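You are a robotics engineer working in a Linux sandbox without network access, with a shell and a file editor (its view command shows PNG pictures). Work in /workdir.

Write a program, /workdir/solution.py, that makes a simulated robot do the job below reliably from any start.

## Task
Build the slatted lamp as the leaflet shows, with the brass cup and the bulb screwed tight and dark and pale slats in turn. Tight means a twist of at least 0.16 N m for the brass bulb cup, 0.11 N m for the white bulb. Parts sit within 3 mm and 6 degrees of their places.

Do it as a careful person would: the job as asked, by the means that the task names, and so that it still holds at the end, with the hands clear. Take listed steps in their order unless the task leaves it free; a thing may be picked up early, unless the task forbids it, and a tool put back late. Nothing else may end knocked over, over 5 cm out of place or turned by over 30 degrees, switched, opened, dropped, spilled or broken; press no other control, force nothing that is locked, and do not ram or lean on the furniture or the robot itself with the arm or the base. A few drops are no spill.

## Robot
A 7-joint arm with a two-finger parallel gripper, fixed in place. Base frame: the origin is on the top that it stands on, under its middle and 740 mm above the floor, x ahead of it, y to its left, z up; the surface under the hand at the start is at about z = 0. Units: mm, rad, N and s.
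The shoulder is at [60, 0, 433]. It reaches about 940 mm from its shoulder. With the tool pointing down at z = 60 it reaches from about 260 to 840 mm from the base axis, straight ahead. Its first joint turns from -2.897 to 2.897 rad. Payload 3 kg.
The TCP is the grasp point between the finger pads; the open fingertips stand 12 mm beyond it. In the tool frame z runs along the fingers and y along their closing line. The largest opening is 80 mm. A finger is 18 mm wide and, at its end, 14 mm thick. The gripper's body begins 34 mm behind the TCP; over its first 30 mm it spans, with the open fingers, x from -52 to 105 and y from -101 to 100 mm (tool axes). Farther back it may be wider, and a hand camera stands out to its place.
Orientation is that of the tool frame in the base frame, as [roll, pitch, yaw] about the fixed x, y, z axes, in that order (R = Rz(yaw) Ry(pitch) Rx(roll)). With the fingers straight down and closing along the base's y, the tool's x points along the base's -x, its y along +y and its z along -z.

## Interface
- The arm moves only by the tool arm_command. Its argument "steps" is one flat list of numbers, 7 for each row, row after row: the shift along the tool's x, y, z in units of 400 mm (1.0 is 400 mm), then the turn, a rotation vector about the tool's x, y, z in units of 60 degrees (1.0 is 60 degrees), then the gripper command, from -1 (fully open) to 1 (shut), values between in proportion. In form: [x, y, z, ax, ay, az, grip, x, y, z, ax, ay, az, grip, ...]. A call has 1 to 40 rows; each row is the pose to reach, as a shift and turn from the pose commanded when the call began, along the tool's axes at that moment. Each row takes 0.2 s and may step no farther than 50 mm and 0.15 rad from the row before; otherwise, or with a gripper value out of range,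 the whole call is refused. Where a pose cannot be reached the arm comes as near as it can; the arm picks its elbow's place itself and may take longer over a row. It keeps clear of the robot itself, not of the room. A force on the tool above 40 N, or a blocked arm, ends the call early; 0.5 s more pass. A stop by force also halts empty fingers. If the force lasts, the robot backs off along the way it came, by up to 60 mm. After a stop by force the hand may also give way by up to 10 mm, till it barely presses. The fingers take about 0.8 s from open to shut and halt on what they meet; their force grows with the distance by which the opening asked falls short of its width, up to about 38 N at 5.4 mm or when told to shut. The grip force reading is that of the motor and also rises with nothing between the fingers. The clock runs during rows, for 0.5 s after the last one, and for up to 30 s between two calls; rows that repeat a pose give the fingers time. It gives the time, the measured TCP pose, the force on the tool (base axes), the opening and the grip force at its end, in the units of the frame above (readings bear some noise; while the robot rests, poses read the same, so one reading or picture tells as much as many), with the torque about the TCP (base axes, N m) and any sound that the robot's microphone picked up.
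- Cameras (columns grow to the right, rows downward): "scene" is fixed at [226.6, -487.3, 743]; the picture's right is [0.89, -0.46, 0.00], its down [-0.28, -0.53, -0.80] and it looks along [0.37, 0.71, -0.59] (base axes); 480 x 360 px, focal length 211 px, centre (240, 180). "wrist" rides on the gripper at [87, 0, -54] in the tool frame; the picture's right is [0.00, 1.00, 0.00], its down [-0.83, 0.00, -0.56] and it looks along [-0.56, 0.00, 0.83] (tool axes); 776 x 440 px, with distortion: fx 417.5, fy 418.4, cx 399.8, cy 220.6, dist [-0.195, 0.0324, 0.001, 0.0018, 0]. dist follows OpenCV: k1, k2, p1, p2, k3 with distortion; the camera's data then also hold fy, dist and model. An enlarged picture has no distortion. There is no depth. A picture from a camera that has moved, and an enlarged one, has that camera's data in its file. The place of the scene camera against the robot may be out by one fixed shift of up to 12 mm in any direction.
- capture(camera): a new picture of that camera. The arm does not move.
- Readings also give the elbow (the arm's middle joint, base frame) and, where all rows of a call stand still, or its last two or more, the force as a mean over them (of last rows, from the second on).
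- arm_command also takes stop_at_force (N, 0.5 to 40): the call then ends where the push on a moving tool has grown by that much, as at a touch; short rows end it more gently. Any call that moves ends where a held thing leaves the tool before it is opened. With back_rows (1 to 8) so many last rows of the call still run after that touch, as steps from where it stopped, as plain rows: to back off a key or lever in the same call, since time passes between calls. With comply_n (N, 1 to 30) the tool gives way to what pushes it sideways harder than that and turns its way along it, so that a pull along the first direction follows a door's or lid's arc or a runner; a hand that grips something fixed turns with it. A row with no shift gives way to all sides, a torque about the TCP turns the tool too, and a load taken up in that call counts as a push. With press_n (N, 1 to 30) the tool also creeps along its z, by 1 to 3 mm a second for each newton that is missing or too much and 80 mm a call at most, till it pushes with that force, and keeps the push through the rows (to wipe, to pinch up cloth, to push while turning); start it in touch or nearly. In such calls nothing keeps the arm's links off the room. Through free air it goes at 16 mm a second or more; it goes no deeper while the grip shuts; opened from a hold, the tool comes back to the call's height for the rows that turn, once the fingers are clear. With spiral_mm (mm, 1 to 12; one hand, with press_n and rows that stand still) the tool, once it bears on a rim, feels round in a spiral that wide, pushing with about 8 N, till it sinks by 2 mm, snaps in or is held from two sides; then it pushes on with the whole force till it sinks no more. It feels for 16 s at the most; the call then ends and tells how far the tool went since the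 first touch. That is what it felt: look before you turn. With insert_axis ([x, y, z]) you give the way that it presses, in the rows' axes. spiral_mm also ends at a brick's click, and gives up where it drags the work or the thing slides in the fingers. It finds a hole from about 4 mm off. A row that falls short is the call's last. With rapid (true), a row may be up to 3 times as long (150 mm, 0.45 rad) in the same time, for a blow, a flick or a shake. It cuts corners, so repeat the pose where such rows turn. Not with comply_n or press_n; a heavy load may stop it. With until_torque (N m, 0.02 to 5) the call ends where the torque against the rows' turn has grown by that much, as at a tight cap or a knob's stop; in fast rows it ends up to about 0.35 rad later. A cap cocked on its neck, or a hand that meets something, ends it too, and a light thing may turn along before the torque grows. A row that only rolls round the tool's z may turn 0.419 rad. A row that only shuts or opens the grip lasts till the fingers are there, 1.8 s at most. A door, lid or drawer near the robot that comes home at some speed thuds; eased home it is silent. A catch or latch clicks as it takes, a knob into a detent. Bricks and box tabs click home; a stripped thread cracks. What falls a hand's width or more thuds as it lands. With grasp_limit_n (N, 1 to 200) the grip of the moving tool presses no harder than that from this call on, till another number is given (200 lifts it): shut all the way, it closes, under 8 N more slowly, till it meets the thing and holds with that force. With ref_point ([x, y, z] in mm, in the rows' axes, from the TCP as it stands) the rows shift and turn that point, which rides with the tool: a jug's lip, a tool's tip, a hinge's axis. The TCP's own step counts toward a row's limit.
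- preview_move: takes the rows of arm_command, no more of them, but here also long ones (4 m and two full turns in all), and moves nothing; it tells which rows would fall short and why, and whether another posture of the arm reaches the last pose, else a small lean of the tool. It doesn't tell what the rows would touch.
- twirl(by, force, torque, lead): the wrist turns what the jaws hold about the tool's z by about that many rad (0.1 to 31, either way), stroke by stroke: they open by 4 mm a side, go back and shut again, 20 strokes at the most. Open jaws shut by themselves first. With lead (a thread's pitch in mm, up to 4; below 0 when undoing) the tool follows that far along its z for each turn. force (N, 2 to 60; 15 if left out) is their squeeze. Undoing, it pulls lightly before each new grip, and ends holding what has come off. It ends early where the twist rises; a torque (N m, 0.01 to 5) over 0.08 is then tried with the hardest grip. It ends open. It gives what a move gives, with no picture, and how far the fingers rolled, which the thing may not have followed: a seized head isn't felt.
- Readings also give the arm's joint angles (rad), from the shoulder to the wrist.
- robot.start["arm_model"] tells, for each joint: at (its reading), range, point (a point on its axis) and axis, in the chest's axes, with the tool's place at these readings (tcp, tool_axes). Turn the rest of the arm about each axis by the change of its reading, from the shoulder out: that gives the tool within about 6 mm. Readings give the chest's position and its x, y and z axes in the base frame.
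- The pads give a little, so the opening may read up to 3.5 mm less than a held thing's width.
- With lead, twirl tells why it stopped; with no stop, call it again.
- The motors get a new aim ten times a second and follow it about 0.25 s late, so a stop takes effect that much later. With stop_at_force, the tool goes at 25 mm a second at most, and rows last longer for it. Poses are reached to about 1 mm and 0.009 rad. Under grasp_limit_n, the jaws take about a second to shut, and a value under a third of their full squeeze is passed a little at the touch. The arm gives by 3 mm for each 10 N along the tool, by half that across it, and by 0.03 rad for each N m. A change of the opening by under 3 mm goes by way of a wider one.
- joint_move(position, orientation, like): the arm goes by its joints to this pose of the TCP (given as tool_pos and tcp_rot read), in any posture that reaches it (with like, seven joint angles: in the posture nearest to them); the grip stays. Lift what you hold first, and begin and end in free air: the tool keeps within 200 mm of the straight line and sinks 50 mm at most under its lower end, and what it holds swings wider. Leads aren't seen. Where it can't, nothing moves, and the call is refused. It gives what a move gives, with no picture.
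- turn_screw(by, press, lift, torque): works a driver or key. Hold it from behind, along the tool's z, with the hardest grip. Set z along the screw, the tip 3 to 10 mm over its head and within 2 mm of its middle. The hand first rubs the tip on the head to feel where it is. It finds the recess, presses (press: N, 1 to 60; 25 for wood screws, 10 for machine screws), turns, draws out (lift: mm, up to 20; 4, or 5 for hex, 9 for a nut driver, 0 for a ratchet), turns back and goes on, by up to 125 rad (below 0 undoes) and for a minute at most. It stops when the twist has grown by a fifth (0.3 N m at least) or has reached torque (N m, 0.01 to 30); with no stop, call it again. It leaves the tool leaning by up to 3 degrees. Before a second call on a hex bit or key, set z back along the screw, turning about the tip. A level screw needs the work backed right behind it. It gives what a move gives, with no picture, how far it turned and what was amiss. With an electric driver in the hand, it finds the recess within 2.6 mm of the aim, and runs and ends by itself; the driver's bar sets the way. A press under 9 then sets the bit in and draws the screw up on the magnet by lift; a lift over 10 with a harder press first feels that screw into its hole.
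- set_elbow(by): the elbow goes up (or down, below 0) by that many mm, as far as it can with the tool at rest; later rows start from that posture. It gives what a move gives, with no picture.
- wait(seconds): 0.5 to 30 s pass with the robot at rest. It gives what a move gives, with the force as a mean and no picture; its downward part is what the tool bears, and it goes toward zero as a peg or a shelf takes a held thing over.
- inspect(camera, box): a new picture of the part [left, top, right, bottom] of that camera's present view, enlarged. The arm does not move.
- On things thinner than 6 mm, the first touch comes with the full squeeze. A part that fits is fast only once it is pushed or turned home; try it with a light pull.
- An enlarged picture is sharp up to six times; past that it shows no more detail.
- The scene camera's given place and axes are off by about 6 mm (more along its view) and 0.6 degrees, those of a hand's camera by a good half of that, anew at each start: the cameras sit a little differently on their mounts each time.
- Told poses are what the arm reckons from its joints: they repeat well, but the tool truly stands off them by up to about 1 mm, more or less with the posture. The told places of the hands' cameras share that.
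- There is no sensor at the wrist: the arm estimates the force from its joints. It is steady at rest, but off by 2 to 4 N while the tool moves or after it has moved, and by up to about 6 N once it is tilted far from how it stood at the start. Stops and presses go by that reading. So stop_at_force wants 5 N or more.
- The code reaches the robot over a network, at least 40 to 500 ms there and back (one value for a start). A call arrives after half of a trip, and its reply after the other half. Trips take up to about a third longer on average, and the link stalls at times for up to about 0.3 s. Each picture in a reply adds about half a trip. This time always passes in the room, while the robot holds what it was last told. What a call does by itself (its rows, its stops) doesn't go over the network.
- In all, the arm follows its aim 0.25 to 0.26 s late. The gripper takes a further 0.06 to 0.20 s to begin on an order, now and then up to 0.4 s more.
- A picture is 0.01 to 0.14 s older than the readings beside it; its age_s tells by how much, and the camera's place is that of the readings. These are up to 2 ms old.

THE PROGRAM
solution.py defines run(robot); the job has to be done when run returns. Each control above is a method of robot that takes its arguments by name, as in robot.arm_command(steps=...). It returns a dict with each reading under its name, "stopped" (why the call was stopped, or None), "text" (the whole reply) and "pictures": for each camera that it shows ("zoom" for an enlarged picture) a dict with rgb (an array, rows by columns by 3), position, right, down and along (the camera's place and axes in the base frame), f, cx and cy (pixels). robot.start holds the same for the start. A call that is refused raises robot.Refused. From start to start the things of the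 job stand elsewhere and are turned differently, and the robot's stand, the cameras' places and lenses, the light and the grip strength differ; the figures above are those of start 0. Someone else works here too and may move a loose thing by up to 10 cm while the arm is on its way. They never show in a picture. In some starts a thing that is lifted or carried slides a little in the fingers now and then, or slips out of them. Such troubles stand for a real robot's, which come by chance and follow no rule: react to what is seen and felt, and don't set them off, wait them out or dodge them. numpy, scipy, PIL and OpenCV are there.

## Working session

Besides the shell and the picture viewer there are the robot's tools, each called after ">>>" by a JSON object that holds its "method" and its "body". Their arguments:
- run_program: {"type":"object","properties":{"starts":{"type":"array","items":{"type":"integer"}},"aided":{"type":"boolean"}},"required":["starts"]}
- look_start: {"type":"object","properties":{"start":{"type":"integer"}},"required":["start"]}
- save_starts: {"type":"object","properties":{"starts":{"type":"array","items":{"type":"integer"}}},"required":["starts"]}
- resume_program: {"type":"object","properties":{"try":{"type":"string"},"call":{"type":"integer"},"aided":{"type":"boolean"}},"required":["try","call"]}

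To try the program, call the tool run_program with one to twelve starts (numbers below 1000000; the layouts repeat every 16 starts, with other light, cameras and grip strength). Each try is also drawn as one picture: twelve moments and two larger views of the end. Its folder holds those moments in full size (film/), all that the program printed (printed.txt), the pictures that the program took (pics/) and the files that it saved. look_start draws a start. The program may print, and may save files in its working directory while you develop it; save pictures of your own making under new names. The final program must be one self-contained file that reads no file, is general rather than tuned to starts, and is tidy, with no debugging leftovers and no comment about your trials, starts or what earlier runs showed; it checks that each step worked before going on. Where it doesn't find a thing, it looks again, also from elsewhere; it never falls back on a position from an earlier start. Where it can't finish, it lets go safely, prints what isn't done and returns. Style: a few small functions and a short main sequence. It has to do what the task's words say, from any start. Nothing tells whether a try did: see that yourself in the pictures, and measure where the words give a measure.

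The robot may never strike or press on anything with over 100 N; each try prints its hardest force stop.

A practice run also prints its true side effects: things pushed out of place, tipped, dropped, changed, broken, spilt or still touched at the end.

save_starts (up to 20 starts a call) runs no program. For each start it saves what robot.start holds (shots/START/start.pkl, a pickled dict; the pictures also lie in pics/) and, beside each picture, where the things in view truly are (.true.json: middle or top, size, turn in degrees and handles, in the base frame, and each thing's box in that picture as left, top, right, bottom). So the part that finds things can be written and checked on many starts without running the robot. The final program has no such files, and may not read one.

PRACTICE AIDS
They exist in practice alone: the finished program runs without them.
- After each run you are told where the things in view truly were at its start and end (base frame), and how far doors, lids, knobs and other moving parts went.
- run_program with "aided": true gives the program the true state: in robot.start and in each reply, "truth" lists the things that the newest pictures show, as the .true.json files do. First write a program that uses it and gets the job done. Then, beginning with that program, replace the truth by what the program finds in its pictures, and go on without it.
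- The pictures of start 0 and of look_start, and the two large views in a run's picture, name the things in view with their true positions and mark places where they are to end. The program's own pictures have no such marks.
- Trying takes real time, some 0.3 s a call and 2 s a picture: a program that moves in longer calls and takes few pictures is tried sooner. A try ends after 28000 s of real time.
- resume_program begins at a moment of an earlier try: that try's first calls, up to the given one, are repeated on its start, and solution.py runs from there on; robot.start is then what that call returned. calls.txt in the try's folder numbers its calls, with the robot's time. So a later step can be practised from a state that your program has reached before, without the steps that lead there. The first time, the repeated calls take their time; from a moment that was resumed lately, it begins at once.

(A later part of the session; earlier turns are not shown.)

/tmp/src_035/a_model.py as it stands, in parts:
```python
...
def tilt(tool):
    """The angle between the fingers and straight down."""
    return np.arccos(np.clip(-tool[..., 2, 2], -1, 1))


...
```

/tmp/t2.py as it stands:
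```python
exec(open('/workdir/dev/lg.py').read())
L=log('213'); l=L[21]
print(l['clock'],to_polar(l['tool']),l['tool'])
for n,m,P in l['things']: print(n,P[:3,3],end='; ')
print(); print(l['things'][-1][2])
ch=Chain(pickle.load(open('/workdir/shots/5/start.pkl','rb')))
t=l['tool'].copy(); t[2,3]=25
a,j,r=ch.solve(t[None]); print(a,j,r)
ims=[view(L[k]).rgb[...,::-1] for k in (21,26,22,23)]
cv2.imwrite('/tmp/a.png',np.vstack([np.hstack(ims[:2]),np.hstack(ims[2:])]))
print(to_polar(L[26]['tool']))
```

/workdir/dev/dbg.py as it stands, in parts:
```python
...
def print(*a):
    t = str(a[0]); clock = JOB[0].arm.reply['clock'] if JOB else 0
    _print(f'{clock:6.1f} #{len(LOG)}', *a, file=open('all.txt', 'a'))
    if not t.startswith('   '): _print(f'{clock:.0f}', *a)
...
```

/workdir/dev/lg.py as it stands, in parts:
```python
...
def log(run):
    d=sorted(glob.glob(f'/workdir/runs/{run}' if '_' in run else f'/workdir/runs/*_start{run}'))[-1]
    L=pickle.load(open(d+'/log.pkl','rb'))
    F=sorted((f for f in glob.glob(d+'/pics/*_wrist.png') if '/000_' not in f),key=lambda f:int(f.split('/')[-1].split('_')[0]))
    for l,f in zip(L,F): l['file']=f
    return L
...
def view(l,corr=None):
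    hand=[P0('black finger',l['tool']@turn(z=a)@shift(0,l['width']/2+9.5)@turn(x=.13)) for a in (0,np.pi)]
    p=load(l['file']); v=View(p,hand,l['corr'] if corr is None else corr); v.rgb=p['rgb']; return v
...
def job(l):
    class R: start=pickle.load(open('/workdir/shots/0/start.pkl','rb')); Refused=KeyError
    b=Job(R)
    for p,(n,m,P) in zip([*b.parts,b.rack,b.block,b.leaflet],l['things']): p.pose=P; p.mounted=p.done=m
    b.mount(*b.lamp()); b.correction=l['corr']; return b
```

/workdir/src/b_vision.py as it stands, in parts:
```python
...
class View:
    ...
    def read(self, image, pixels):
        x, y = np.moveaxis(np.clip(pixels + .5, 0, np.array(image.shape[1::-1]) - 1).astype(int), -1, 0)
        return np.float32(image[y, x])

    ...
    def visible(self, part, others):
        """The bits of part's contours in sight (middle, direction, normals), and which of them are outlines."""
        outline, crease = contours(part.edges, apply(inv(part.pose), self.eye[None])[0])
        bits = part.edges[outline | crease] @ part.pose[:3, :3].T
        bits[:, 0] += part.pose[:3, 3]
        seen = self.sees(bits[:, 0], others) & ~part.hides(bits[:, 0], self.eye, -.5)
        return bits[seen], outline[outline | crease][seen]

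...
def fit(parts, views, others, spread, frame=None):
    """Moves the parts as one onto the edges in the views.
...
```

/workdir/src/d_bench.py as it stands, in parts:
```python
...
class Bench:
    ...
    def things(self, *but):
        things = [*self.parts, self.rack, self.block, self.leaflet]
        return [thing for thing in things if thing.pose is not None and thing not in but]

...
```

```bash
cd /workdir; head -c 29000 src/e_job.py
```

```text
# ---------------------------------------------------------------- the job

LEANS = np.radians(np.arange(-64, 65, 8))
SKEWS = np.radians(np.arange(-75, 91, 15))
ROUND = turn(z=np.arange(24) * np.pi / 12)
HOVER = 45    # how far from a grasp the hand comes in
CLEAR = 14    # how far over a rim a part is lined up
NUDGES = [(0, 0), (0, 0), (2, 0), (-2, 0), (0, 1.5), (0, -1.5), (4, 0), (-4, 0), (0, 0)]   # in the levelled tool's axes


def lean_costs(tools):
    """The cost of leaning each tool as it does; infinite if it leans too far, ahead or sideways."""
    return np.where((tilt(tools) < 1.15) & (np.abs(tools[..., 2, 1]) < .4), 3 * tilt(tools), np.inf)


def grasps(part, rough=False):
    """Tool poses that hold part, the poses to come from, the widths held and the costs.

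    Rough ones are only good for moving a fallen part: they are anywhere along it, and askew.
    """
    sides = ROUND if part.round else ROUND[::6]
    slopes = np.abs((part.pose @ sides)[:, 2, 1])
    sides = sides[slopes < max(.1 if part.round else .3, slopes.min() + .01)]
    holds = np.linspace(8, part.height - 8, int(part.height / 15)) if rough else part.holds
    side, lean, hold, skew = grid(range(len(sides)), LEANS[::1 + rough], holds, SKEWS if rough and len(sides) < 9 else 0)
    frames = levelled(part.pose @ shift(z=hold) @ sides[side])
    outline = part.edges[:, 0]
    floors = {h: apply(part.pose, outline[np.abs(outline[:, 2] - h) < 12.5])[:, 2].min() + 2 for h in holds}
    rise = np.maximum([floors[h] for h in hold] + 12 * np.cos(lean) + 9 * np.abs(np.sin(lean)) - frames[:, 2, 3], 0)
    tools = frames @ shift(z=rise) @ turn(z=skew) @ turn(y=lean) @ DOWN
    hovers = shift(z=HOVER) @ tools if part.kind in ('slat', 'foot') else tools @ shift(z=-HOVER)
    if rough:
        x, y, z = np.moveaxis(apply(inv(tools) @ part.pose, part.skin), -1, 0)
        widths = 10 * np.ceil(np.max(np.abs(y) * (np.abs(x) < 14) * (z < 16), 1) / 5)
        costs = 4 * np.abs(lean) + 8 * np.abs(skew) + np.abs(hold - part.middle[2]) / 15
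        return tools, hovers, widths, np.where((widths > 0) & (widths <= 70), costs, np.inf)
    across = (np.abs(sides[side, 0, 1]) > .5) & (not part.round)
    return tools, hovers, np.where(across, 30, part.width), 8 * np.abs(lean) + 3 * across + np.abs(hold - holds[0]) / 5


class Job(Bench):
    """The steps of the work."""

    # ---- where a part can be held, and where it can go

    def reach_costs(self, tools, hovers, openings, touched, absent=()):
        """The cost of each short move from a hover to a tool pose, where the fingers may touch those parts."""
        spared = [solid for part in touched for solid in part.solids()]
        costs = np.zeros(len(tools))
        for opening in set(openings):
            some = openings == opening
            both = self.arm.costs(np.concatenate([tools[some], hovers[some]]), opening, self.solids(*touched, *absent), spared)
            costs[some] = both.reshape(2, -1).mean(0)
        return costs

    def headroom(self, goals):
        """How far over each goal a part is brought first: over the lamp's top if the goal is on the lamp."""
        return np.where(goals[:, 2, 3] > 25, self.lamp_top() + 2 * CLEAR - goals[:, 2, 3], HOVER)

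    def place_costs(self, part, goals, holds, widths):
        """For each hold (row) and goal (column), the cost of putting part there."""
        tools = goals @ inv(holds)[:, None]
        hovers, costs = shift(z=self.headroom(goals)) @ tools, lean_costs(tools)
        some = np.isfinite(costs)
        core = [other for other in self.lamp() if other.round and part is not self.foot]
        costs[some] += self.reach_costs(tools[some], hovers[some], (widths + 8)[some.nonzero()[0]],
                                        core, [part, *self.riders(part)])
        return costs

    def options(self, part, goals, rough=False):
        """The grasps (cost, tool, hover, width) with which part can be put at one of the goals, best first."""
        tools, hovers, widths, costs = grasps(part, rough)
        holds = inv(tools) @ part.pose
        costs = costs + lean_costs(goals @ inv(holds)[:, None]).min(1, initial=np.inf)
        some = np.isfinite(costs)
        costs[some] += self.reach_costs(tools[some], hovers[some], widths[some] + 10, [part])
        best = np.argsort(costs)[:min(16, np.isfinite(costs).sum())]
        costs = costs[best] + self.place_costs(part, goals, holds[best], widths[best]).min(1, initial=np.inf)
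        return [(cost, tools[i], hovers[i], widths[i]) for cost, i in sorted(zip(costs, best)) if np.isfinite(cost)]

    def handiness(self, part, goals):
        return min((option[0] for option in self.options(part, goals)), default=np.inf)

    def base(self, part):
        """What part goes onto."""
        return {'slat': self.hub, 'bulb': self.cup}.get(part.kind, self.foot)

    def seats(self, part):
        """The poses at which part is let go on the lamp."""
        base = self.base(part)
        if part.kind == 'slat':
            return self.vacant(base.pose @ HUB_SLOTS[int(part.colour == 'maple')::2])
        height = max(SEATS[part.kind] + THREADS.get(part.kind, [0])[0], 160 - part.holds[0])
        return shift(*base.pose[:2, 3], height) @ ROUND

    def vacant(self, slots):
        """Both ways round for each slot that has no slat in it or lying over it."""
        solids = [solid for slat in self.slats if slat is not self.arm.held for solid in slat.solids()]
        slots = slots[distance(apply(slots, shift(*grid([-12, 0, 12], 0, [18, 40, 100]))[:, :3, 3]), solids).min(1) > 3]
        return np.concatenate([slots, slots @ turn(z=np.pi)])

    def clearings(self, part):
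        """Free places on the mat, as poses; the roomy ones near to part come first."""
        spots = (self.rack.pose @ shift(*grid(np.arange(*MAT[:, 0], 20), np.arange(*MAT[:, 1], 20))))[:, :3, 3]
        solids = self.solids(part, *self.riders(part))
        room = np.minimum(distance(spots + 10 * UP, solids), distance(spots + 80 * UP, ROBOT_SOLIDS) - 80)
        costs = np.maximum(170 - room, 0) + norm(spots - part.centre, axis=1) / 4
        fine = (room > 90) & self.on_mat(spots, 100) & (np.abs(norm(spots - [60, 0, 0], axis=1) - 520) < 160)
        return shift(*spots[fine][np.argsort(costs[fine])].T)

    def ranked(self, part, places, goals):
        """Of sets of poses for part, those from which it can go on to the goals: the handiest ones, and the others."""
        pose, costs = part.pose, np.zeros(len(places))
        for index, place in enumerate(places):
            part.pose = place[0]
            costs[index] = self.handiness(part, goals)
        part.pose, best = pose, costs < costs.min(initial=np.inf) + 5
        return places[best].reshape(-1, 4, 4), places[np.isfinite(costs) & ~best].reshape(-1, 4, 4)

    def standing_places(self, part):
        """Where part can be put down upright, on its way to the lamp."""
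        slots = self.vacant(self.rack.pose @ RACK_SLOTS).reshape(2, -1, 4, 4).swapaxes(0, 1)
        return self.ranked(part, self.clearings(part)[:40:8, None] @ ROUND if part.round else slots, self.seats(part))

    def open_places(self, part, attitudes):
        """Sets of poses with part on the open mat in those attitudes, a set for each of some spots and headings."""
        attitudes = shift(z=-apply(attitudes, part.points)[..., 2].min(1)) @ attitudes
        centred = shift(*-apply(attitudes, part.middle[None])[:, 0, :2].T) @ attitudes
        return (self.clearings(part)[:36:12, None] @ ROUND[::3]).reshape(-1, 1, 4, 4) @ centred

    def lying_places(self, part):
        """Where part can be laid down, to be stood up next. A slat held on edge is let go leaning, to fall flat."""
        rolls = ROUND[::6] if part.round else turn(z=np.radians([90, 270, 20, 200]))
        goals = np.concatenate([self.seats(part), *(places[::4 if part.round else 1] for places in self.standing_places(part))])
        return self.ranked(part, self.open_places(part, turn(y=np.pi / 2) @ rolls), goals)

    def lamp_fits(self, site):
        """Whether the hand has room all round a lamp at site, and can get at every slat beside it."""
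        around = np.concatenate([site @ shift(z=z) @ ROUND[::3] @ DOWN for z in (210, 260, 400)])
        fine = np.isfinite(self.arm.costs(around, 50, self.solids(*self.lamp()))).reshape(3, -1)
        if fine.sum(1).min() < 7 or not 335 < norm(site[:2, 3] - [60, 0]) < 720:
            return False
        solids = [(site, (0, 0, 0), (0, 0, 280), 62), *self.solids(*self.parts)]
        for slat in self.slats:
            tools, hovers, _, costs = grasps(slat)
            costs = self.arm.costs(np.concatenate([tools[costs < 6], hovers[costs < 6]]), 40, solids)
            if not np.isfinite(costs.reshape(2, -1).sum(0)).any():
                return False
        return True

    # ---- picking and placing

    def grasp(self, part, goals, rough=False):
        """Grips part in a way that suits one of the goals; returns the pose it came from, or None if there is no way."""
        arm = self.arm
        for _, tool, hover, width in self.options(part, goals, rough):
            arm.grip(width + 10)
            if arm.travel(hover, self.solids(), lowest=hover[2, 3] + 40, then=[tool, hover, *climb(hover, 240)]):
                break
        else:
            return None
        hold = inv(tool) @ part.pose
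        self.look_at(part)
        tool, hover = part.pose @ inv(hold), part.pose @ inv(hold) @ inv(tool) @ hover
        arm.move(hover)
        if not arm.move(tool, stop_at_force=10):
            arm.move(hover)
            raise astray(part, 'or something else met the fingers too early')
        if not (5 if rough else width - 4) < arm.grip(0) < width + 2:
            print('   width', arm.reply['width'], width)  # DEV
            arm.grip(width + 10)
            arm.move(hover)
            raise astray(part, 'is not between the fingers')
        error = inv(arm.tool) @ tool
        arm.hold = arm.first_hold = shift(error[0, 3], 0, error[2, 3]) @ turn(y=rotvec(error)[1]) @ hold
        arm.held, arm.least_width = part, 4 if rough else arm.reply['width'] - 4.5
        return hover

    def pick(self, part, goals, rough=False):
        hover = self.grasp(part, goals, rough)
        if hover is not None:
            self.arm.move(shift(z=8) @ self.arm.tool, hover)
        return hover is not None

    def bring(self, goals):
        """Carries the held part to over the handiest goal, and returns that goal."""
        arm = self.arm
        costs = self.place_costs(arm.held, goals, arm.hold[None], np.array([arm.reply['width']]))[0]
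        tools = goals @ inv(arm.hold)
        hovers = shift(z=self.headroom(goals)) @ tools
        for index in np.flatnonzero(np.isfinite(costs)):
            costs[index] += .4 * abs(to_polar(tools[index])[5] - to_polar(arm.tool)[5])
        for index in np.argsort(costs)[:min(6, np.isfinite(costs).sum())]:
            if arm.travel(hovers[index], self.solids(), hovers[index, 2, 3], [tools[index]]):
                return goals[index]
        raise Mishap(f'there is no way to bring the {arm.held.name} to its place')

    def align(self, goal):
        """Moves the held part to goal, and trims the error that the first move leaves."""
        arm = self.arm
        for _ in range(3):
            arm.move(goal @ inv(arm.hold))
            if norm((arm.held.pose - goal)[:2, 3]) < .5:
                break

    def lower(self, goal, depth):
        """Lowers the held part to goal, that deep in a hole. If it lands on the rim, it tries a little to the side."""
        arm, rims = self.arm, [depth]
        for nudge in NUDGES:
            self.align(shift(*levelled(arm.tool)[:2, :2] @ nudge, depth + CLEAR) @ goal)
            arm.move(shift(z=goal[2, 3] - 2 - arm.held.pose[2, 3]) @ arm.tool, stop_at_force=10)
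            height = (arm.held.pose - goal)[2, 3]
            print('   lower' if len(rims) == 1 else 'nudge', nudge, round(height, 1), arm.reply['wrist_force'])  # DEV
            if height < np.median(rims) - depth / 2:
                return
            rims.append(height)
            arm.move(shift(z=CLEAR) @ arm.tool)
            self.look_in_hand(self.view())
        raise Mishap(f'the {arm.held.name} does not go in')

    def release(self):
        """Lets go and lifts the hand off."""
        arm = self.arm
        arm.held = None
        arm.grip(arm.reply['width'] + 9)
        arm.move(shift(z=HOVER) @ arm.tool)

    def stand(self, places):
        """Stands the held part at one of the places."""
        part, place = self.arm.held, self.bring(places)
        self.look_in_hand(self.view())
        self.lower(place, TENON)
        self.release()
        part.pose = place

    def lay(self, places):
        """Lowers the held part at one of the places till it touches, and leaves it to be looked for."""
        arm, part = self.arm, self.arm.held
        arm.move(self.bring(places) @ inv(arm.hold), stop_at_force=8)
        self.release()
        part.lost = True

    def unload(self):
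        """Frees the hand: stands its part somewhere, or else lays it down as it is."""
        part = self.arm.held
        try:
            self.stand(np.concatenate(self.standing_places(part)))
        except Mishap:
            if self.arm.held:
                self.lay(np.concatenate(self.open_places(part, part.pose[None])))

    # ---- the steps

    def make_room(self):
        """Moves the foot if the lamp can't be built where it stands: low and in one go, as it is heavy for the grip."""
        arm, foot = self.arm, self.foot
        for site in [] if self.lamp_fits(foot.pose) else self.clearings(foot)[:600:3]:
            path = np.linspace(foot.pose, site, int(norm((site - foot.pose)[:2, 3]) / 25) + 2)
            if distance(path[:, :3, 3] + 10 * UP, self.solids(*self.lamp())).min() > 73 and self.lamp_fits(site):
                if self.grasp(foot, site[None]) is not None:
                    tools = path @ inv(arm.hold)
                    arm.move(*shift(z=np.linspace(10, 20, len(path))) @ tools, tools[-1])
                    self.release()
                    self.set_lamp()
                return

    def stand_up(self, part):
        """Moves part to a handier place, upright; tells whether there was a way."""
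        for places in self.standing_places(part):
            if self.pick(part, places):
                self.stand(places)
                return True
        return False

    def haul(self, part):
        """Lays part down in the open, held in whatever way the hand can get at it; tells whether there was one."""
        if self.options(part, self.open_places(part, part.pose[None])[:8, 0], rough=True):
            for places in self.lying_places(part):
                if self.pick(part, places, rough=True):
                    self.lay(places)
                    return True
        return False

    def clear_way(self, part):
        """Moves the standing slat that is nearest to part to a slot farther off; tells whether there was one."""
        slots = self.vacant(self.rack.pose @ RACK_SLOTS)
        gaps = norm(slots[:, :2, 3] - part.centre[:2], axis=1)
        for gap, index in sorted((norm((slat.centre - part.centre)[:2]), i) for i, slat in enumerate(self.slats)):
            slat, places = self.slats[index], slots[gaps > max(gap + 15, gaps.max(initial=0) - 30)]
            if slat is not part and not slat.mounted and gap < 150 and self.pick(slat, places):
                self.stand(places)
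                return True
        return False

    def fetch(self, parts):
        """Takes the handiest of the parts so that it can go on the lamp, or else makes one of them handier."""
        costs = [self.handiness(part, self.seats(part)) for part in parts]
        if any(self.pick(parts[i], self.seats(parts[i])) for i in np.argsort(costs) if np.isfinite(costs[i])):
            return
        if not any(remedy(part) for remedy in (self.stand_up, self.haul, self.clear_way) for part in parts):
            raise astray(parts[0], 'is out of reach')

    def insert(self):
        """Puts the held part on the lamp and lets go."""
        arm, part = self.arm, self.arm.held
        goal = self.bring(self.seats(part))
        depth = self.lamp_top() - goal[2, 3] if part.round else TENON
        try:
            for look in range(5):
                view = self.view()
                moved = self.look_at_lamp(view, self.base(part), *(slat for slat in self.slats if slat.mounted))
                self.look_in_hand(view)
                goal = min(self.seats(part), key=lambda seat: norm(seat - goal))
                if look and moved < 1:
                    break
                arm.move(shift(z=depth + CLEAR) @ goal @ inv(arm.hold))
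            self.lower(goal, depth)
        except Mishap:
            if arm.held:   # what slips out right over its seat may well fall home, and is looked for there first
                raise
        part.lost, part.pose = False, shift(z=SEATS[part.kind] - goal[2, 3]) @ goal
        self.mount(part)
        self.release()

    def screw(self, part, length, pitch, torque):
        """Turns part home, well past the least twist; with less to spare if the whole lamp turns along on the mat."""
        arm, height = self.arm, min(max(self.height_on_lamp(part), 0), length)
        grip = from_polar(*to_polar(part.pose @ DOWN)[:2], SEATS[part.kind] + height + part.holds[0], roll=.6)
        arm.grip(part.width + 10)
        if not (arm.travel(shift(z=HOVER) @ grip, self.solids()) and arm.move(grip, stop_at_force=10)):
            raise Mishap(f'the fingers did not get to the {part.name}')
        for angle, factor in ((18, 1.5), (4, 1.5), (2, 1.3), (2, 1.15)):
            arm.reply = self.robot.twirl(by=angle, force=20, torque=factor * torque, lead=pitch)
            arm.opening = arm.reply['width']
            print('   twirl', arm.reply['stopped'], arm.reply.get('fingers rolled'), arm.reply.get('heard'), arm.reply['tool_pos'])  # DEV
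            if 'twist' in (arm.reply['stopped'] or ''):
                arm.move(shift(z=HOVER) @ arm.tool)
                return
        raise Mishap(f'the {part.name} does not come tight')

    def secure(self, part):
        """Screws part tight if it has a thread, and makes sure that it sits in its place."""
        if part.kind in THREADS:
            self.screw(part, *THREADS[part.kind])
        height = self.height_on_lamp(part)
        if height > 3:
            if part.kind == 'slat':   # it is taken out and put in afresh
                part.mounted, part.pose = False, shift(z=height) @ part.pose
            raise Mishap(f'the {part.name} stands too high')
        part.done = True

    def step(self):
        """Does the next thing that the lamp needs."""
        todo = [part for part in self.parts if not part.done]
        lost, fresh = [part for part in self.parts if part.lost], [part for part in todo if part.mounted]
        if lost:
            self.find(lost[0])
        elif self.arm.held:
            self.insert()
        elif fresh:
            self.secure(fresh[0])
        else:
            self.arm.unwind(self.solids())
            if not self.hub.mounted:
                self.make_room()
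            self.fetch([part for part in todo if part.name == todo[0].name])

    def build(self):
        """Works through the leaflet's steps; gives up after twenty moves in a row that complete no step."""
        arm, idle, upset = self.arm, 0, False
        while not all(part.done for part in self.parts) and idle < 20:
            count = sum(part.done for part in self.parts)
            try:
                if upset:
                    arm.move(*climb(arm.tool, min(arm.tool[2, 3] + 60, 330)))
                    if arm.held and not self.foot.lost:
                        self.unload()
                self.step()
                upset = False
            except (Mishap, self.robot.Refused) as mishap:
                print(mishap)
                upset = True
            idle = 0 if sum(part.done for part in self.parts) > count else idle + 1

    def leave(self):
        """Sets down what is still in the hand, and takes the hand away."""
        arm = self.arm
        try:
            if arm.held:
                self.unload()
        except Mishap:
            arm.held = None
            arm.move(shift(z=-arm.tool[2, 3]) @ arm.tool, stop_at_force=6)
            self.release()
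        arm.move(*climb(arm.tool, 380))


def run(robot):
    job = Job(robot)
    try:
        job.survey()
        job.build()
    except (Mishap, Missing, robot.Refused) as trouble:
        print(trouble)
    job.leave()
    missing = [part.name for part in job.parts if not part.done]
    print('Not in place: ' + ', '.join(missing) if missing else 'The lamp is built.')
```

```bash
cd /workdir; tail -c +29001 src/e_job.py
```

```text
(no output)
```

```bash
cd /workdir; cat dev/srch.py; cat dev/t3.py; cat dev/lg.py; cat dev/dbg.py; cat dev/build.sh; cat dev/ed.py; cat dev/par.sh; ls runs | tail -40
```

```text
# offline test of the search for fallen parts: srch.py half [filter]
exec(open('/workdir/dev/lg.py').read())
_print=print; print=lambda *a,**k:None
CAL=pickle.load(open('/workdir/dev/cal.pkl','rb'))
def cases():
    for run in sorted(r.split('/')[-1] for r in glob.glob('/workdir/runs/029*')):
        G={}
        for l in log(run):
            if l['tag']=='fallen': G.setdefault(tuple(l['at']),[]).append(l)
        for n,ls in enumerate(G.values()):
            l=ls[0]; T={tuple(t['centre']):t for x in ls for t in x['truth']}.values()
            P={k:(m,p) for k,m,p in l['poses']}; things=[]
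            for name in ORDER[:8]:
                k=name.split()[1]; p=P.get(k,(0,None))[1]
                t=[t for t in T if t['name'].split()[-1]==k]
                if k!='foot' and t and t[0]['tilt']>5: p=None
                things.append((name,k=='foot',p))
            for col in ('walnut','maple'):
                S=[shift(*t['centre'][:2],5)@turn(z=np.radians(t['yaw'])) for t in T if t['name']==col+' slat' and t['tilt']<4][:4]
                things+=[(col+' slat',False,p) for p in (S+[None]*4)[:4]]
            things+=[('',0,l['rack']),('',0,l['rack']@shift(-420,45)),('',0,None)]
            name=l['part']; k=[i for i,t in enumerate(things) if t[0].split()[-1:]==name.split()[-1:] and (i<8 or t[0]==name)][-1]
            things[k]=(things[k][0],False,shift(*l['at'][:2]))
            yield f'{run[9:]}.{n}',[dict(x,corr=CAL[run],things=things) for x in ls],k
    for run,spans in SPANS.items():
        L=log(run)
        for a,b,name in spans:
            ls=L[a:b+1]; th=ls[0]['things']
            ks=[i for i,t in enumerate(th) if t[0]==name and not t[1]]
            k=max(ks,key=lambda i:norm(th[i][2][:3,:3]-np.eye(3))<1e-9 or abs(th[i][2][2,2])<.9)
            yield f'{run}:{a}',ls,k
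SPANS={'035_start231':[(73,76,'maple slat'),(81,89,'maple slat'),(94,102,'maple slat'),(26,29,'cherry spool')],
 '035_start234':[(75,78,'maple slat'),(89,92,'maple slat'),(93,98,'maple slat'),(99,102,'maple slat'),(103,106,'maple slat'),(107,115,'maple slat'),(120,123,'maple slat'),(23,26,'maple ball')],
 '031_start208':[(68,71,'walnut slat'),(72,78,'walnut slat'),(43,46,'brass cup')],'031_start222':[(64,67,'walnut slat'),(22,25,'red disc')],
 '035_start230':[(39,42,'white bulb')],'035_start236':[(28,31,'red disc')]}
if __name__=='__main__':
  for n,(tag,ls,k) in enumerate(c for c in cases() if len(sys.argv)<3 or re.search(sys.argv[2],c[0]+ORDER[c[2]])):
    if n%2!=int(sys.argv[1]) and sys.argv[1]!='2': continue
    b=job(ls[0]); p=b.parts[k]; p.pose=shift(*p.centre[:2]); V=[view(l) for l in ls]; t0=time.time()
    T=[t for l in ls for t in l['truth'] if t['name'].split()[-1]==p.kind and (p.round or (t['name']==p.name and t['tilt']>=4))]
    s=b.locate_fallen(p,V); c=apply(p.pose,UP[None]*p.height/2)[0]
    t=min(T,key=lambda t:norm(t['centre']-c)) if T else None
    e=norm(c-t['centre']) if t else 999; dt=abs(np.degrees(tilt(p.pose@DOWN))-t['tilt']) if t else 0
    _print('ok  ' if s and e<6 else 'none' if not s and not t else 'MISS' if not s else 'WRONG',tag,p.name,len(V),f'{time.time()-t0:.0f}s',round(s,2),'err',round(e,1),'dtilt',round(dt),t and (t['centre'],t['tilt']),flush=True)
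__name__='x'; exec(open('/workdir/dev/srch.py').read())
TRUE={'035_start234':log('035_start234')[-1]}
_fit=fit
for tag,ls,k in cases():
    if tag not in sys.argv[1:]: continue
    b=job(ls[0]); p=b.parts[k]; old=p.pose; p.pose=shift(*p.centre[:2]); V=[view(l) for l in ls]
    T=[t for l in ls for t in l['truth'] if t['name']==p.name and t['tilt']>=4][0]; c=np.array(T['centre'])
    def fit(parts,views,others,spread,frame=None):
        a=parts[0].centre; e=evidence(parts[0],parts[0].pose[None],views)[0]; r=_fit(parts,views,others,spread,frame); q=parts[0]
        _print('  fit from',a-c,'ev',round(e,3),'to',q.centre-c,'axis',q.pose[:3,2],'rollz',round(q.pose[2,1],2),'match',round(r[0],2),'ev',round(evidence(q,q.pose[None],views)[0],3),b.allowed(q,q.pose[None])); return r
    _print(tag,c,T['tilt']); b.locate_fallen(p,V)
    if tag[:12] in TRUE:
        q=copy(p); q.pose=job(TRUE[tag[:12]]).parts[k].pose; _print(' true:'); fit([q],V,b.things(p),(1,1,1,.01,.01,.01))
import sys,pickle,glob,re,time; sys.path.insert(0,'/workdir/dev')
from util import load
_src=''.join(open(f'/workdir/src/{f}').read() for f in ('a_model.py','b_vision.py','c_arm.py','d_bench.py','e_job.py'))
exec(compile(_src,'sol','exec'))
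np.set_printoptions(precision=2,suppress=True,linewidth=200)
def log(run):
    d=sorted(glob.glob(f'/workdir/runs/{run}' if '_' in run else f'/workdir/runs/*_start{run}'))[-1]
    L=pickle.load(open(d+'/log.pkl','rb'))
    F=sorted((f for f in glob.glob(d+'/pics/*_wrist.png') if '/000_' not in f),key=lambda f:int(f.split('/')[-1].split('_')[0]))
    for l,f in zip(L,F): l['file']=f
    return L
_P={}
def P0(name,pose=None):
    if name not in _P: _P[name]=Part(name)
    p=copy(_P[name]); p.pose=pose; return p
def view(l,corr=None):
    hand=[P0('black finger',l['tool']@turn(z=a)@shift(0,l['width']/2+9.5)@turn(x=.13)) for a in (0,np.pi)]
    p=load(l['file']); v=View(p,hand,l['corr'] if corr is None else corr); v.rgb=p['rgb']; return v
def scene(l):
    out=[]
    for n,m,P in l['things']:
        p=P0(n,P); p.mounted=m; out.append(p)
    return out
def draw(v,parts,others=None,s=2,col=(0,255,0),im=None):
    parts=[p for p in parts if p.pose is not None]
    if im is None: im=cv2.resize(v.rgb[...,::-1],None,fx=s,fy=s,interpolation=cv2.INTER_CUBIC)
    for p in parts:
        o,c=contours(p.edges,apply(inv(p.pose),v.eye[None])[0]); b=p.edges[o|c]; P=apply(p.pose,b[:,0]); k=v.shows(v.pixels(P))
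        for q in [p,*v.robot,*(others if others is not None else parts)]:
            if q.pose is not None: k[k]=~q.hides(P[k],v.eye,-.5 if q is p else .7)
        for u in (v.pixels(P[k])+.5)*s-.5: cv2.circle(im,tuple(np.rint(u*4).astype(int).tolist()),3,col,-1,cv2.LINE_AA,2)
    return im
def job(l):
    class R: start=pickle.load(open('/workdir/shots/0/start.pkl','rb')); Refused=KeyError
    b=Job(R)
    for p,(n,m,P) in zip([*b.parts,b.rack,b.block,b.leaflet],l['things']): p.pose=P; p.mounted=p.done=m
    b.mount(*b.lamp()); b.correction=l['corr']; return b


# ======== development log
import pickle, traceback
np.set_printoptions(precision=1, suppress=True, linewidth=200)
LOG, JOB = [], []
_print = print
def print(*a):
    t = str(a[0]); clock = JOB[0].arm.reply['clock'] if JOB else 0
    _print(f'{clock:6.1f} #{len(LOG)}', *a, file=open('all.txt', 'a'))
    if not t.startswith('   '): _print(f'{clock:.0f}', *a)
_init = Bench.__init__
def init(self, robot):
    _init(self, robot); JOB.append(self); cap = robot.capture
    class Proxy:
        def __getattr__(s, k): return getattr(robot, k)
        def capture(s, **k):
            arm = self.arm
            if arm.reply['clock'] > 2200: raise TimeoutError('dev cap')
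            r = cap(**k)
            LOG.append(dict(clock=arm.reply['clock'], tool=arm.tool, held=arm.held and self.parts.index(arm.held), hold=arm.hold, width=arm.reply['width'], truth=r.get('truth'), corr=self.correction,
                            by=[f.name for f in traceback.extract_stack()[-6:-2]], things=[(p.name, p.mounted, p.pose) for p in [*self.parts, self.rack, self.block, self.leaflet]]))
            if len(LOG) % 10 == 0: pickle.dump(LOG, open('log.pkl', 'wb'))
            return r
    self.robot = Proxy()
Bench.__init__ = init
_command = Arm.command
def command(self, poses, **o):
    try: _command(self, poses, **o)
    finally:
        r = self.reply
        if r['stopped'] or r.get('heard') or 'out of reach' in r['text']:
            print(('   ' if o or not r['stopped'] else '') + 'stop', str(r['stopped']).replace('the force on the tool changed by as much as was asked', 'touch')[:70], r.get('heard'), 'out of reach' in r['text'], r['tool_pos'], 'tilt', round(np.degrees(tilt(self.tool))), r['wrist_force'], r['joint angles'] if not o else '')
Arm.command = command
_pick = Job.grasp
def pick(self, part, goals, rough=False):
    ok = _pick(self, part, goals, rough)
    print('rough' if rough else '   pick', part.name, ok is not None, 'reach', round(to_polar(self.arm.tool)[1]), 'tilt', round(np.degrees(tilt(self.arm.tool))), 'w', self.arm.reply['width'], self.arm.reply['grip_force'], 'q', np.array(self.arm.reply['joint angles'])); return ok
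Job.grasp = pick
_survey = Bench.survey
def survey(self):
    _survey(self); print('   calib', calibrate.last[0][:3], np.degrees(calibrate.last[0][3:]) * 100, calibrate.last[1:])
Bench.survey = survey
_run = run
def run(robot):
    try: _run(robot)
    except Exception: print(traceback.format_exc()[-700:])
    pickle.dump(LOG, open('log.pkl', 'wb'))
cd /workdir; F="src/a_model.py src/b_vision.py src/c_arm.py src/d_bench.py src/e_job.py"
if [ "$1" = final ]; then cat $F | sed -E 's/^( *).*# DEV:(.*)$/\1\2/; /# DEV$/d' > solution.py; else cat $F dev/dbg.py "$@" > solution.py; fi
python3 -m py_compile solution.py && wc -l solution.py; rm -rf __pycache__
def sub(f,a,b,n=1):
    s=open('/workdir/src/'+f).read(); assert s.count(a)>=1,(f,a); open('/workdir/src/'+f,'w').write(s.replace(a,b) if n==0 else s.replace(a,b,n))
def between(f,a,b,new):
    s=open('/workdir/src/'+f).read(); i=s.index(a); j=s.index(b,i+1) if b else len(s); open('/workdir/src/'+f,'w').write(s[:i]+new+s[j:])
export OMP_NUM_THREADS=1 OPENBLAS_NUM_THREADS=1; f=$1; shift; (python3 $f 0 "$@" > /tmp/a.txt 2>&1 & python3 $f 1 "$@" > /tmp/b.txt 2>&1; wait); cat /tmp/a.txt /tmp/b.txt
028_start168
028_start169
028_start170
028_start171
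028_start172
029_start173
029_start174
029_start175
029_start182
030_start200
030_start201
030_start204
030_start206
031_start201
031_start204
031_start208
031_start209
031_start211
031_start212
031_start213
031_start216
031_start218
031_start219
031_start222
031_start223
032_start213
033_start219
034_start219
035_start201
035_start208
035_start212
035_start223
035_start225
035_start226
035_start227
035_start230
035_start231
035_start234
035_start236
035_start237
```

```bash
cd /workdir; cat dev/fake.py dev/mc.py dev/t2.py
```

```text
# offline kinematic stand-in for the robot, for testing the planner
import sys,time,pickle,re,numpy as np
sys.path.insert(0,'/workdir/dev')
from util import truth,bench
src=''.join(open(f'/workdir/src/{f}').read() for f in ('a_model.py','b_vision.py','c_arm.py','d_bench.py','e_job.py'))
src=re.sub(r'.*# DEV\n','',src)
exec(compile(src,'sol','exec'))
class Fake:
    class Refused(Exception): pass
    def __init__(s,i):
        s.start=pickle.load(open(f'/workdir/shots/{i}/start.pkl','rb')); s.r=dict(s.start); s.r['elbow']=[0,0,2000]; s.r['joint angles']=[0]*7; s.start['elbow']=[0,0,2000]; s.t=0; s.w=80
        s.T=shift(*s.start['tool_pos']); s.T[:3,:3]=Rotation.from_euler('xyz',s.start['tcp_rot']).as_matrix(); s.i=i; s.log=[]
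    def arm_command(s,steps,**k):
        R=np.array(steps).reshape(-1,7); r=R[-1]; s.T=s.T@shift(*r[:3]*400)@turn(*r[3:6]*np.pi/3); s.t+=.2*len(R)+.7
        w=(1-r[6])*40
        s.r=dict(s.r,tool_pos=s.T[:3,3].tolist(),tcp_rot=Rotation.from_matrix(s.T[:3,:3]).as_euler('xyz').tolist(),width=w if w>1 else s.w,text='',stopped=None)
        return s.r
    def preview_move(s,steps): return {'text':''}
    def twirl(s,**k): return dict(s.r,stopped='twist')
exec(open('/workdir/dev/leaf.py').read())
def survey(self):
    i=self.robot.i; c,u,v=bench(i); self.rack.pose=R=shift(*c)@turn(z=np.arctan2(u[1],u[0])); self.block.pose=R@shift(-420,45)
    self.leaflet.pose=R@leaf(i)@shift(-220,0,2)@turn(x=-np.pi/6)
    for t in truth(i):
        w=t['name'].split(); P=shift(*t['centre'][:2],t['foot_top_z'][0])@turn(z=np.radians(t['yaw']))
        [p for p in self.parts if p.kind==w[-1] and p.pose is None and (p.round or p.name==t['name'])][0].pose=P
    self.arm.move(*climb(self.arm.tool,420))
Job.survey=survey
for n in ('look_at','look_in_hand','view'): setattr(Job,n,lambda *a:None)
Job.look_at_lamp=Job.height_on_lamp=lambda *a:0
def find(s,p):
    p.lost=False
    if p.kind=='slat' and .2<abs(p.pose[2,1])<.9:
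        p.pose=p.pose@turn(z=np.radians(70)); p.pose=shift(z=-apply(p.pose,p.points)[:,2].min())@p.pose
Job.find=find
pk=Job.grasp
def pick(self,part,goals,rough=False):
    tr=self.arm.travel
    def travel(goal,solids,lowest=0,then=()):
        self.robot.w=self.arm.opening-10
        return tr(goal,solids,lowest,then)
    self.arm.travel=travel; r0=np.hypot(part.pose[0,3]-60,part.pose[1,3])
    try: ok=pk(self,part,goals,rough)
    finally: del self.arm.travel
    t=np.degrees(tilt(self.arm.tool))
    if rough: self.robot.log.append('R')
    self.robot.log.append(f"{part.name[:1] if part.kind=='slat' else part.kind[:2]}"+(f"[r{r0:.0f} t{t:.0f} w{self.robot.w:.0f}]" if ok is not None and (t>1 or (part.kind=='slat' and self.robot.w>20)) else '')+('' if ok is not None else '!'))
    return ok
Job.grasp=pick
pd=Job.stand
def put_down(self,places):
    p=self.arm.held; a=p.pose[:2,3].copy(); pd(self,places); self.robot.log.append(f'->{norm(a-p.pose[:2,3]):.0f}'+('L' if p.pose[2,2]<.5 else ''))
Job.stand=put_down
mr=Job.make_room
def make_room(self):
    a=self.foot.pose[:2,3].copy(); ok=self.lamp_fits(self.foot.pose); mr(self)
    if not ok: self.robot.log.append(f'{a.round()}=>{self.foot.pose[:2,3].round()}')
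Job.make_room=make_room
if __name__=='__main__':
  for i in (list(map(int,sys.argv[2:])) or range(16))[int(sys.argv[1])::2]:
    f=Fake(i); t=time.time(); print=lambda *a:f.log.append('<'+str(a[0])[:40]+'>'); run(f); del print; print(i,round(time.time()-t),round(f.t),' '.join(f.log),flush=True)
# Monte Carlo of the planner: one part moved or dropped; can it still be brought to the lamp?  usage: mc.py half mode n [seed]
__name__='mc'; exec(open('/workdir/dev/fake.py').read())
np.set_printoptions(precision=0,suppress=True,linewidth=200)
_print=print
def fresh(i,cache={}):
    f=Fake(i); b=Job(f); b.survey()
    if i not in cache: b.make_room(); cache[i]=b.foot.pose
    b.foot.pose=cache[i]; b.arm.move(shift(z=250)@b.arm.tool if b.arm.tool[2,3]<300 else b.arm.tool); b.arm.move(from_polar(0,400,420)); return f,b
def stage(b,k,rng):
    for p in b.parts[1:k]:
        if p.kind=='slat': p.pose=b.vacant(b.hub.pose@HUB_SLOTS[int(p.colour=='maple')::2])[0]
        else: p.pose=shift(*b.foot.pose[:2,3],SEATS[p.kind])@turn(z=rng.uniform(0,6))
        b.mount(p); p.done=True
def rest(b,p,xy,att,rng):
    R={'up':shift(),'over':turn(x=np.pi),'lie':turn(y={'bulb':np.radians(74),'cone':np.radians(90)}.get(p.kind,np.pi/2)),'flat':turn(y=np.pi/2)@turn(z=np.pi/2),'edge':turn(y=np.pi/2)}[att]
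    P=shift(*xy)@turn(z=rng.uniform(0,6.28))@R@shift(*-p.middle); P=shift(z=-apply(P,p.points)[:,2].min())@P
    if distance(np.array([[*xy,5.]]),b.rack.solids())[0]==0: P=shift(z=17)@P
    sol=[s for o in b.things(p,*b.riders(p)) for s in o.solids()]
    if distance(apply(P,p.skin)+UP*.5,sol).min()<=0 or not b.on_mat(apply(P,p.skin),0).all() or norm(np.array(xy))<130: return None
    if distance(apply(P,p.skin),ROBOT_SOLIDS).min()<=0: return None
    return P
def case(mode,seed):
    rng=np.random.default_rng(seed); i=int(rng.integers(16)); f,b=fresh(i)
    k=int(rng.integers(0,8) if mode=='move' else rng.integers(1,16))
    b.slats[:4]=b.parts[8:12]=list(rng.permutation(b.slats[:4])); b.slats[4:]=b.parts[12:]=list(rng.permutation(b.slats[4:]))
    stage(b,k,rng); p=b.parts[k]
    for _ in range(200):
        if mode=='move':
            a=rng.uniform(0,6.28); xy=p.centre[:2]+rng.uniform(50,100)*np.array([np.cos(a),np.sin(a)]); att='lie' if p.kind=='bulb' and rng.random()<.8 else 'up'
        else:
            s=rng.choice([0,0,rng.random()]); o=p.centre[:2]*(1-s)+b.foot.centre[:2]*s
            xy=o+rng.normal(0,{'slat':55,'ball':110,'bulb':70}.get(p.kind,35),2)
            att=rng.choice({'slat':['flat']*3+['edge'],'bulb':['lie'],'hub':['up']*9+['over'],'cone':['up']*5+['over']}.get(p.kind,['up','up','over','lie','lie']))
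            if att=='over' and p.kind in('ball','disc','spool'): att='up'
        P=rest(b,p,xy,att,rng)
        if P is not None: break
    p.pose=P
    for q in b.slats:
        if q.name==p.name and q is not p and not q.mounted and distance(apply(q.pose,q.skin),p.solids()).min()>15:
            q.pose=b.vacant(b.hub.pose@HUB_SLOTS[int(p.colour=='maple')::2])[0]; b.mount(q); q.done=True
    return i,f,b,p,att
def trial(mode,seed):
    global print
    i,f,b,p,att=case(mode,seed); c=p.centre; f.log.clear(); t=time.time(); print=lambda *a:f.log.append('<'+str(a[0])[:40]+'>')
    todo=[q for q in b.parts if not q.done and q.name==p.name] if p is not b.foot else [b.parts[1]]
    if p is b.foot: todo=b.parts[1:]
    bad=0
    for _ in range(60):
        if all(q.done for q in todo) or bad or f.log.count("R")>4: break
        try: b.step()
        except Mishap as e: print(e); bad+=1
    ok=all(q.done for q in todo); print=_print
    print('ok  ' if ok else 'FAIL',seed,'L',i,p.name,att,c,'r',round(norm(c[:2]-[60,0])),f'{time.time()-t:.0f}s',' '.join(f.log)[:150],flush=True)
if len(sys.argv)>2:
    seeds=list(map(int,sys.argv[3].split(','))) if ',' in sys.argv[3] else range(*map(int,sys.argv[3].split(':')))
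    for s in list(seeds)[int(sys.argv[1])::2]: trial(sys.argv[2],s)
__name__='x'; exec(open('/workdir/dev/srch.py').read())
ims=[]
for tag,ls,k in cases():
    if tag not in sys.argv[1:]: continue
    b=job(ls[0]); p=b.parts[k]; p.pose=shift(*p.centre[:2]); V=[view(l) for l in ls]
    T=[t for l in ls for t in l['truth'] if t['name'].split()[-1]==p.kind and (p.round or (t['name']==p.name and t['tilt']>=4))]
    s=b.locate_fallen(p,V); c=np.array(T[0]['centre']) if T else p.centre
    ends=long_edges(p,V); sol=b.solids(p,b.rack); ends=ends[(distance(ends.mean(1),sol)>0)&b.on_mat(ends.mean(1),10)]
    d=norm(ends.mean(1)-c,axis=1); _print(tag,s,p.pose[:3,3],'edges',len(ends),'near truth ranks',np.flatnonzero(d<30)[:8])
    for v in V[:3]:
        x,y=np.clip(v.pixels(c[None])[0],[110,110],[666,330]).astype(int); cut=lambda a:a[y-110:y+110,x-110:x+110]
        im=np.ascontiguousarray(v.rgb[...,::-1]); 
        if s: im=draw(v,[p],[],s=1)
        e=np.ascontiguousarray(np.uint8(np.clip(norm(np.float32(v.broad),axis=2)*400,0,255))[...,None].repeat(3,2))
        tones = (np.clip(60 * v.colour[..., 2] - 100, 0, 255), 255 * v.shade(p.colour))
        for t,col in zip(tones,((0,0,255),(0,255,0))):
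            for l in cv2.createLineSegmentDetector().detect(t.astype(np.uint8))[0].reshape(-1,2,2):
                if norm(l[0]-l[1])>22: cv2.line(e,tuple(l[0].astype(int).tolist()),tuple(l[1].astype(int).tolist()),col,1)
        ims+= [cut(im),cut(e)]
    while len(ims)%6: ims.append(ims[0]*0)
cv2.imwrite('dev/a.png',np.vstack([np.hstack(ims[i:i+6]) for i in range(0,len(ims),6)]))
```

```bash
cd /workdir; sed -n 1,200p runs/035_start236/all.txt | cut -c1-170 | sed -n 28,75p
```

```text
 179.0 #23    lamp 0.9 [-0.   0.2]
 179.0 #23    seat walnut cone 0.95 [ 0.3 -0.  -0. ]
 190.2 #24    look maple ball 0.97 [ 0.2 -0.1  0.2]
 195.3 #24    pick maple ball True reach 455 tilt 0 w 48.2 25.1 q [ 0.3  0.8  0.2  2.3 -0.9  0.1  0.4]
 200.4 #25    lamp 0.89 [-0.  -0.2]
 200.4 #25    base 0.9 [-0. -0.  0.]
 200.4 #25    hand maple ball [0.95, 0.8, 0.13, 0.07, -0.0, 0.7] [ 0.4 -0.1 -0.2] [-0.   0.1 -0. ]
 201.5 #26    lamp 0.92 [-0.2 -0. ]
 201.5 #26    base 0.9 [-0. -0.  0.]
 201.5 #26    hand maple ball [0.88, 0.74, 0.08, 0.04, 0.04, 0.63] [ 0.4 -0.1 -0.3] [-0.   0.1  0. ]
 205.8 #26    lower (0, 0) -1.6 [0.6, 2.2, 2.1]
 207.7 #27    lamp 0.95 [-0.  -0.1]
 207.7 #27    seat maple ball 0.98 [ 0.1 -0.2  0.5]
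 219.1 #28    look red disc 0.94 [0.6 0.4 0. ]
 224.2 #28    pick red disc True reach 573 tilt 0 w 48.6 24.9 q [ 0.1  1.   0.5  1.9 -0.9  0.5 -0.9]
 229.3 #28 stop stopped in row 7: the held thing left the tool; the commanded pose is  thud False [523.3, 312.9, 239.7] tilt 0 [-1.6, 1.2, -0.6] [0.136, 0.354, 0.456, 2.1
 229.3 #28 the red disc has left the fingers
 250.9 #32    locate red disc 0.53 (array([591.4, 389.6,  -0.6]), 1)
 250.9 #32    locate red disc 0.512 (array([591.6, 389.6,  15.4]), 179)
 271.2 #33    look red disc 0.9 [ 0.2 -0.3 -0.1]
 276.3 #33    pick red disc True reach 659 tilt 0 w 46.8 25.3 q [ 0.2  1.1  0.4  1.6 -0.7  0.6 -0.9]
 283.5 #34    lamp 0.96 [ 0.4 -0. ]
 283.5 #34    base 0.97 [-0.1 -0.1  0. ]
 283.5 #34    hand red disc [0.99, 0.84, 0.84, 0.07, 0.04, 0.74] [-0.6  0.4  0.6] [ 0.4 -0.1 -0. ]
 284.7 #35    lamp 0.96 [0.  0.1]
 284.7 #35    base 0.97 [-0. -0.  0.]
 284.7 #35    hand red disc [0.99, 0.84, 0.84, 0.02, 0.03, 0.74] [-0.7  0.4  0.4] [ 0.5 -0.1  0. ]
 290.3 #35    lower (0, 0) -2.7 [-1.0, 1.1, -1.1]
 292.3 #36    lamp 0.95 [ 0.3 -0. ]
 292.3 #36    seat red disc 1.0 [ 0.1 -0.1  0.3]
 304.6 #37    look cherry spool 0.92 [0.3 0.3 0.2]
 309.5 #37    pick cherry spool True reach 414 tilt 0 w 38.2 25.3 q [ 0.9  0.7 -0.   2.5 -0.5 -0.1  0.8]
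 315.3 #38    lamp 0.95 [-0.5  0.7]
 315.3 #38    base 0.93 [0. 0. 0.]
 315.3 #38    hand cherry spool [0.97, 0.82, 0.33, 0.32, 0.23, 0.73] [ 0.1 -0.1 -0.2] [-0.1 -0.2  0. ]
 316.4 #39    lamp 0.93 [ 0.2 -0.3]
 316.4 #39    base 0.95 [-0. -0.  0.]
 316.4 #39    hand cherry spool [0.97, 0.82, 0.32, 0.32, 0.27, 0.72] [ 0.5 -0.5  0.1] [-0.1 -0.2  0. ]
 320.8 #39    lower (0, 0) -2.8 [-0.1, -0.3, 0.9]
 322.8 #40    lamp 0.92 [ 0.  -0.1]
 322.8 #40    seat cherry spool 0.96 [-0.3 -0.2  0.2]
 333.5 #41    look birch hub 0.95 [0.2 0.3 0. ]
 337.9 #41    pick birch hub True reach 192 tilt 24 w 31.7 24.9 q [ 0.4  0.6 -0.   2.9 -0.3  0.1  0.2]
 343.4 #42    lamp 0 [0. 0.]
 343.4 #42 the oak foot is not where it was
 359.8 #46    locate oak foot 0.0 (array([439.9,  32.8,   0. ]), 0)
 395.6 #53    locate oak foot 0.013 (array([473.8, -25.8,   0. ]), 0)
 418.9 #57    locate oak foot 0.001 (array([304.6, 483.2,   0. ]), 0)
```

```bash
cd /workdir; cat > /tmp/v.py <<'E'
exec(open('/workdir/dev/lg.py').read())
for run in sorted(r.split('/')[-1] for r in glob.glob('/workdir/runs/035*')):
    out=[]
    try: L=log(run)
    except Exception as e: continue
    for l in L:
        if 'insert' in l['by'] and l['held'] in (5,):
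            b=job(l); v=view(l); built=[p for p in b.parts if p.done]
            n=sum(len(v.visible(p,b.things(p))[0]) for p in built)
            m=fit(built,[v],b.things(),(3,3,0,0,0,.02))
            out.append((n,round(float(m[0]),2),round(float(np.degrees(tilt(l['tool'])))), None if m[1] is None else np.sqrt(np.diag(m[1]))[:2]))
    print(run,out)
E
OMP_NUM_THREADS=1 python3 /tmp/v.py
```

```text
035_start201 []
035_start208 []
035_start212 [(96, 0.93, 0, array([0.12, 0.16])), (92, 0.93, 1, array([0.12, 0.16]))]
035_start223 [(122, 0.94, 17, array([0.07, 0.06])), (116, 0.96, 17, array([0.07, 0.06])), (109, 0.96, 16, array([0.07, 0.06]))]
035_start225 [(152, 0.86, 8, array([0.07, 0.1 ])), (141, 0.88, 8, array([0.07, 0.1 ]))]
035_start226 [(110, 0.92, 0, array([0.15, 0.1 ])), (100, 0.95, 0, array([0.16, 0.09]))]
035_start227 [(119, 0.95, 1, array([0.1 , 0.12])), (92, 0.99, 1, array([0.12, 0.15]))]
035_start230 [(153, 0.9, 8, array([0.08, 0.08])), (144, 0.91, 8, array([0.08, 0.08]))]
035_start231 [(109, 0.96, 0, array([0.1 , 0.13])), (91, 0.95, 0, array([0.11, 0.15])), (78, 0.94, 0, array([0.11, 0.16]))]
035_start234 [(129, 0.94, 24, array([0.05, 0.07])), (113, 0.96, 24, array([0.05, 0.07]))]
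035_start236 [(4, 0.0, 24, None)]
035_start237 [(136, 0.9, 0, array([0.12, 0.1 ])), (110, 0.96, 1, array([0.15, 0.1 ]))]
```

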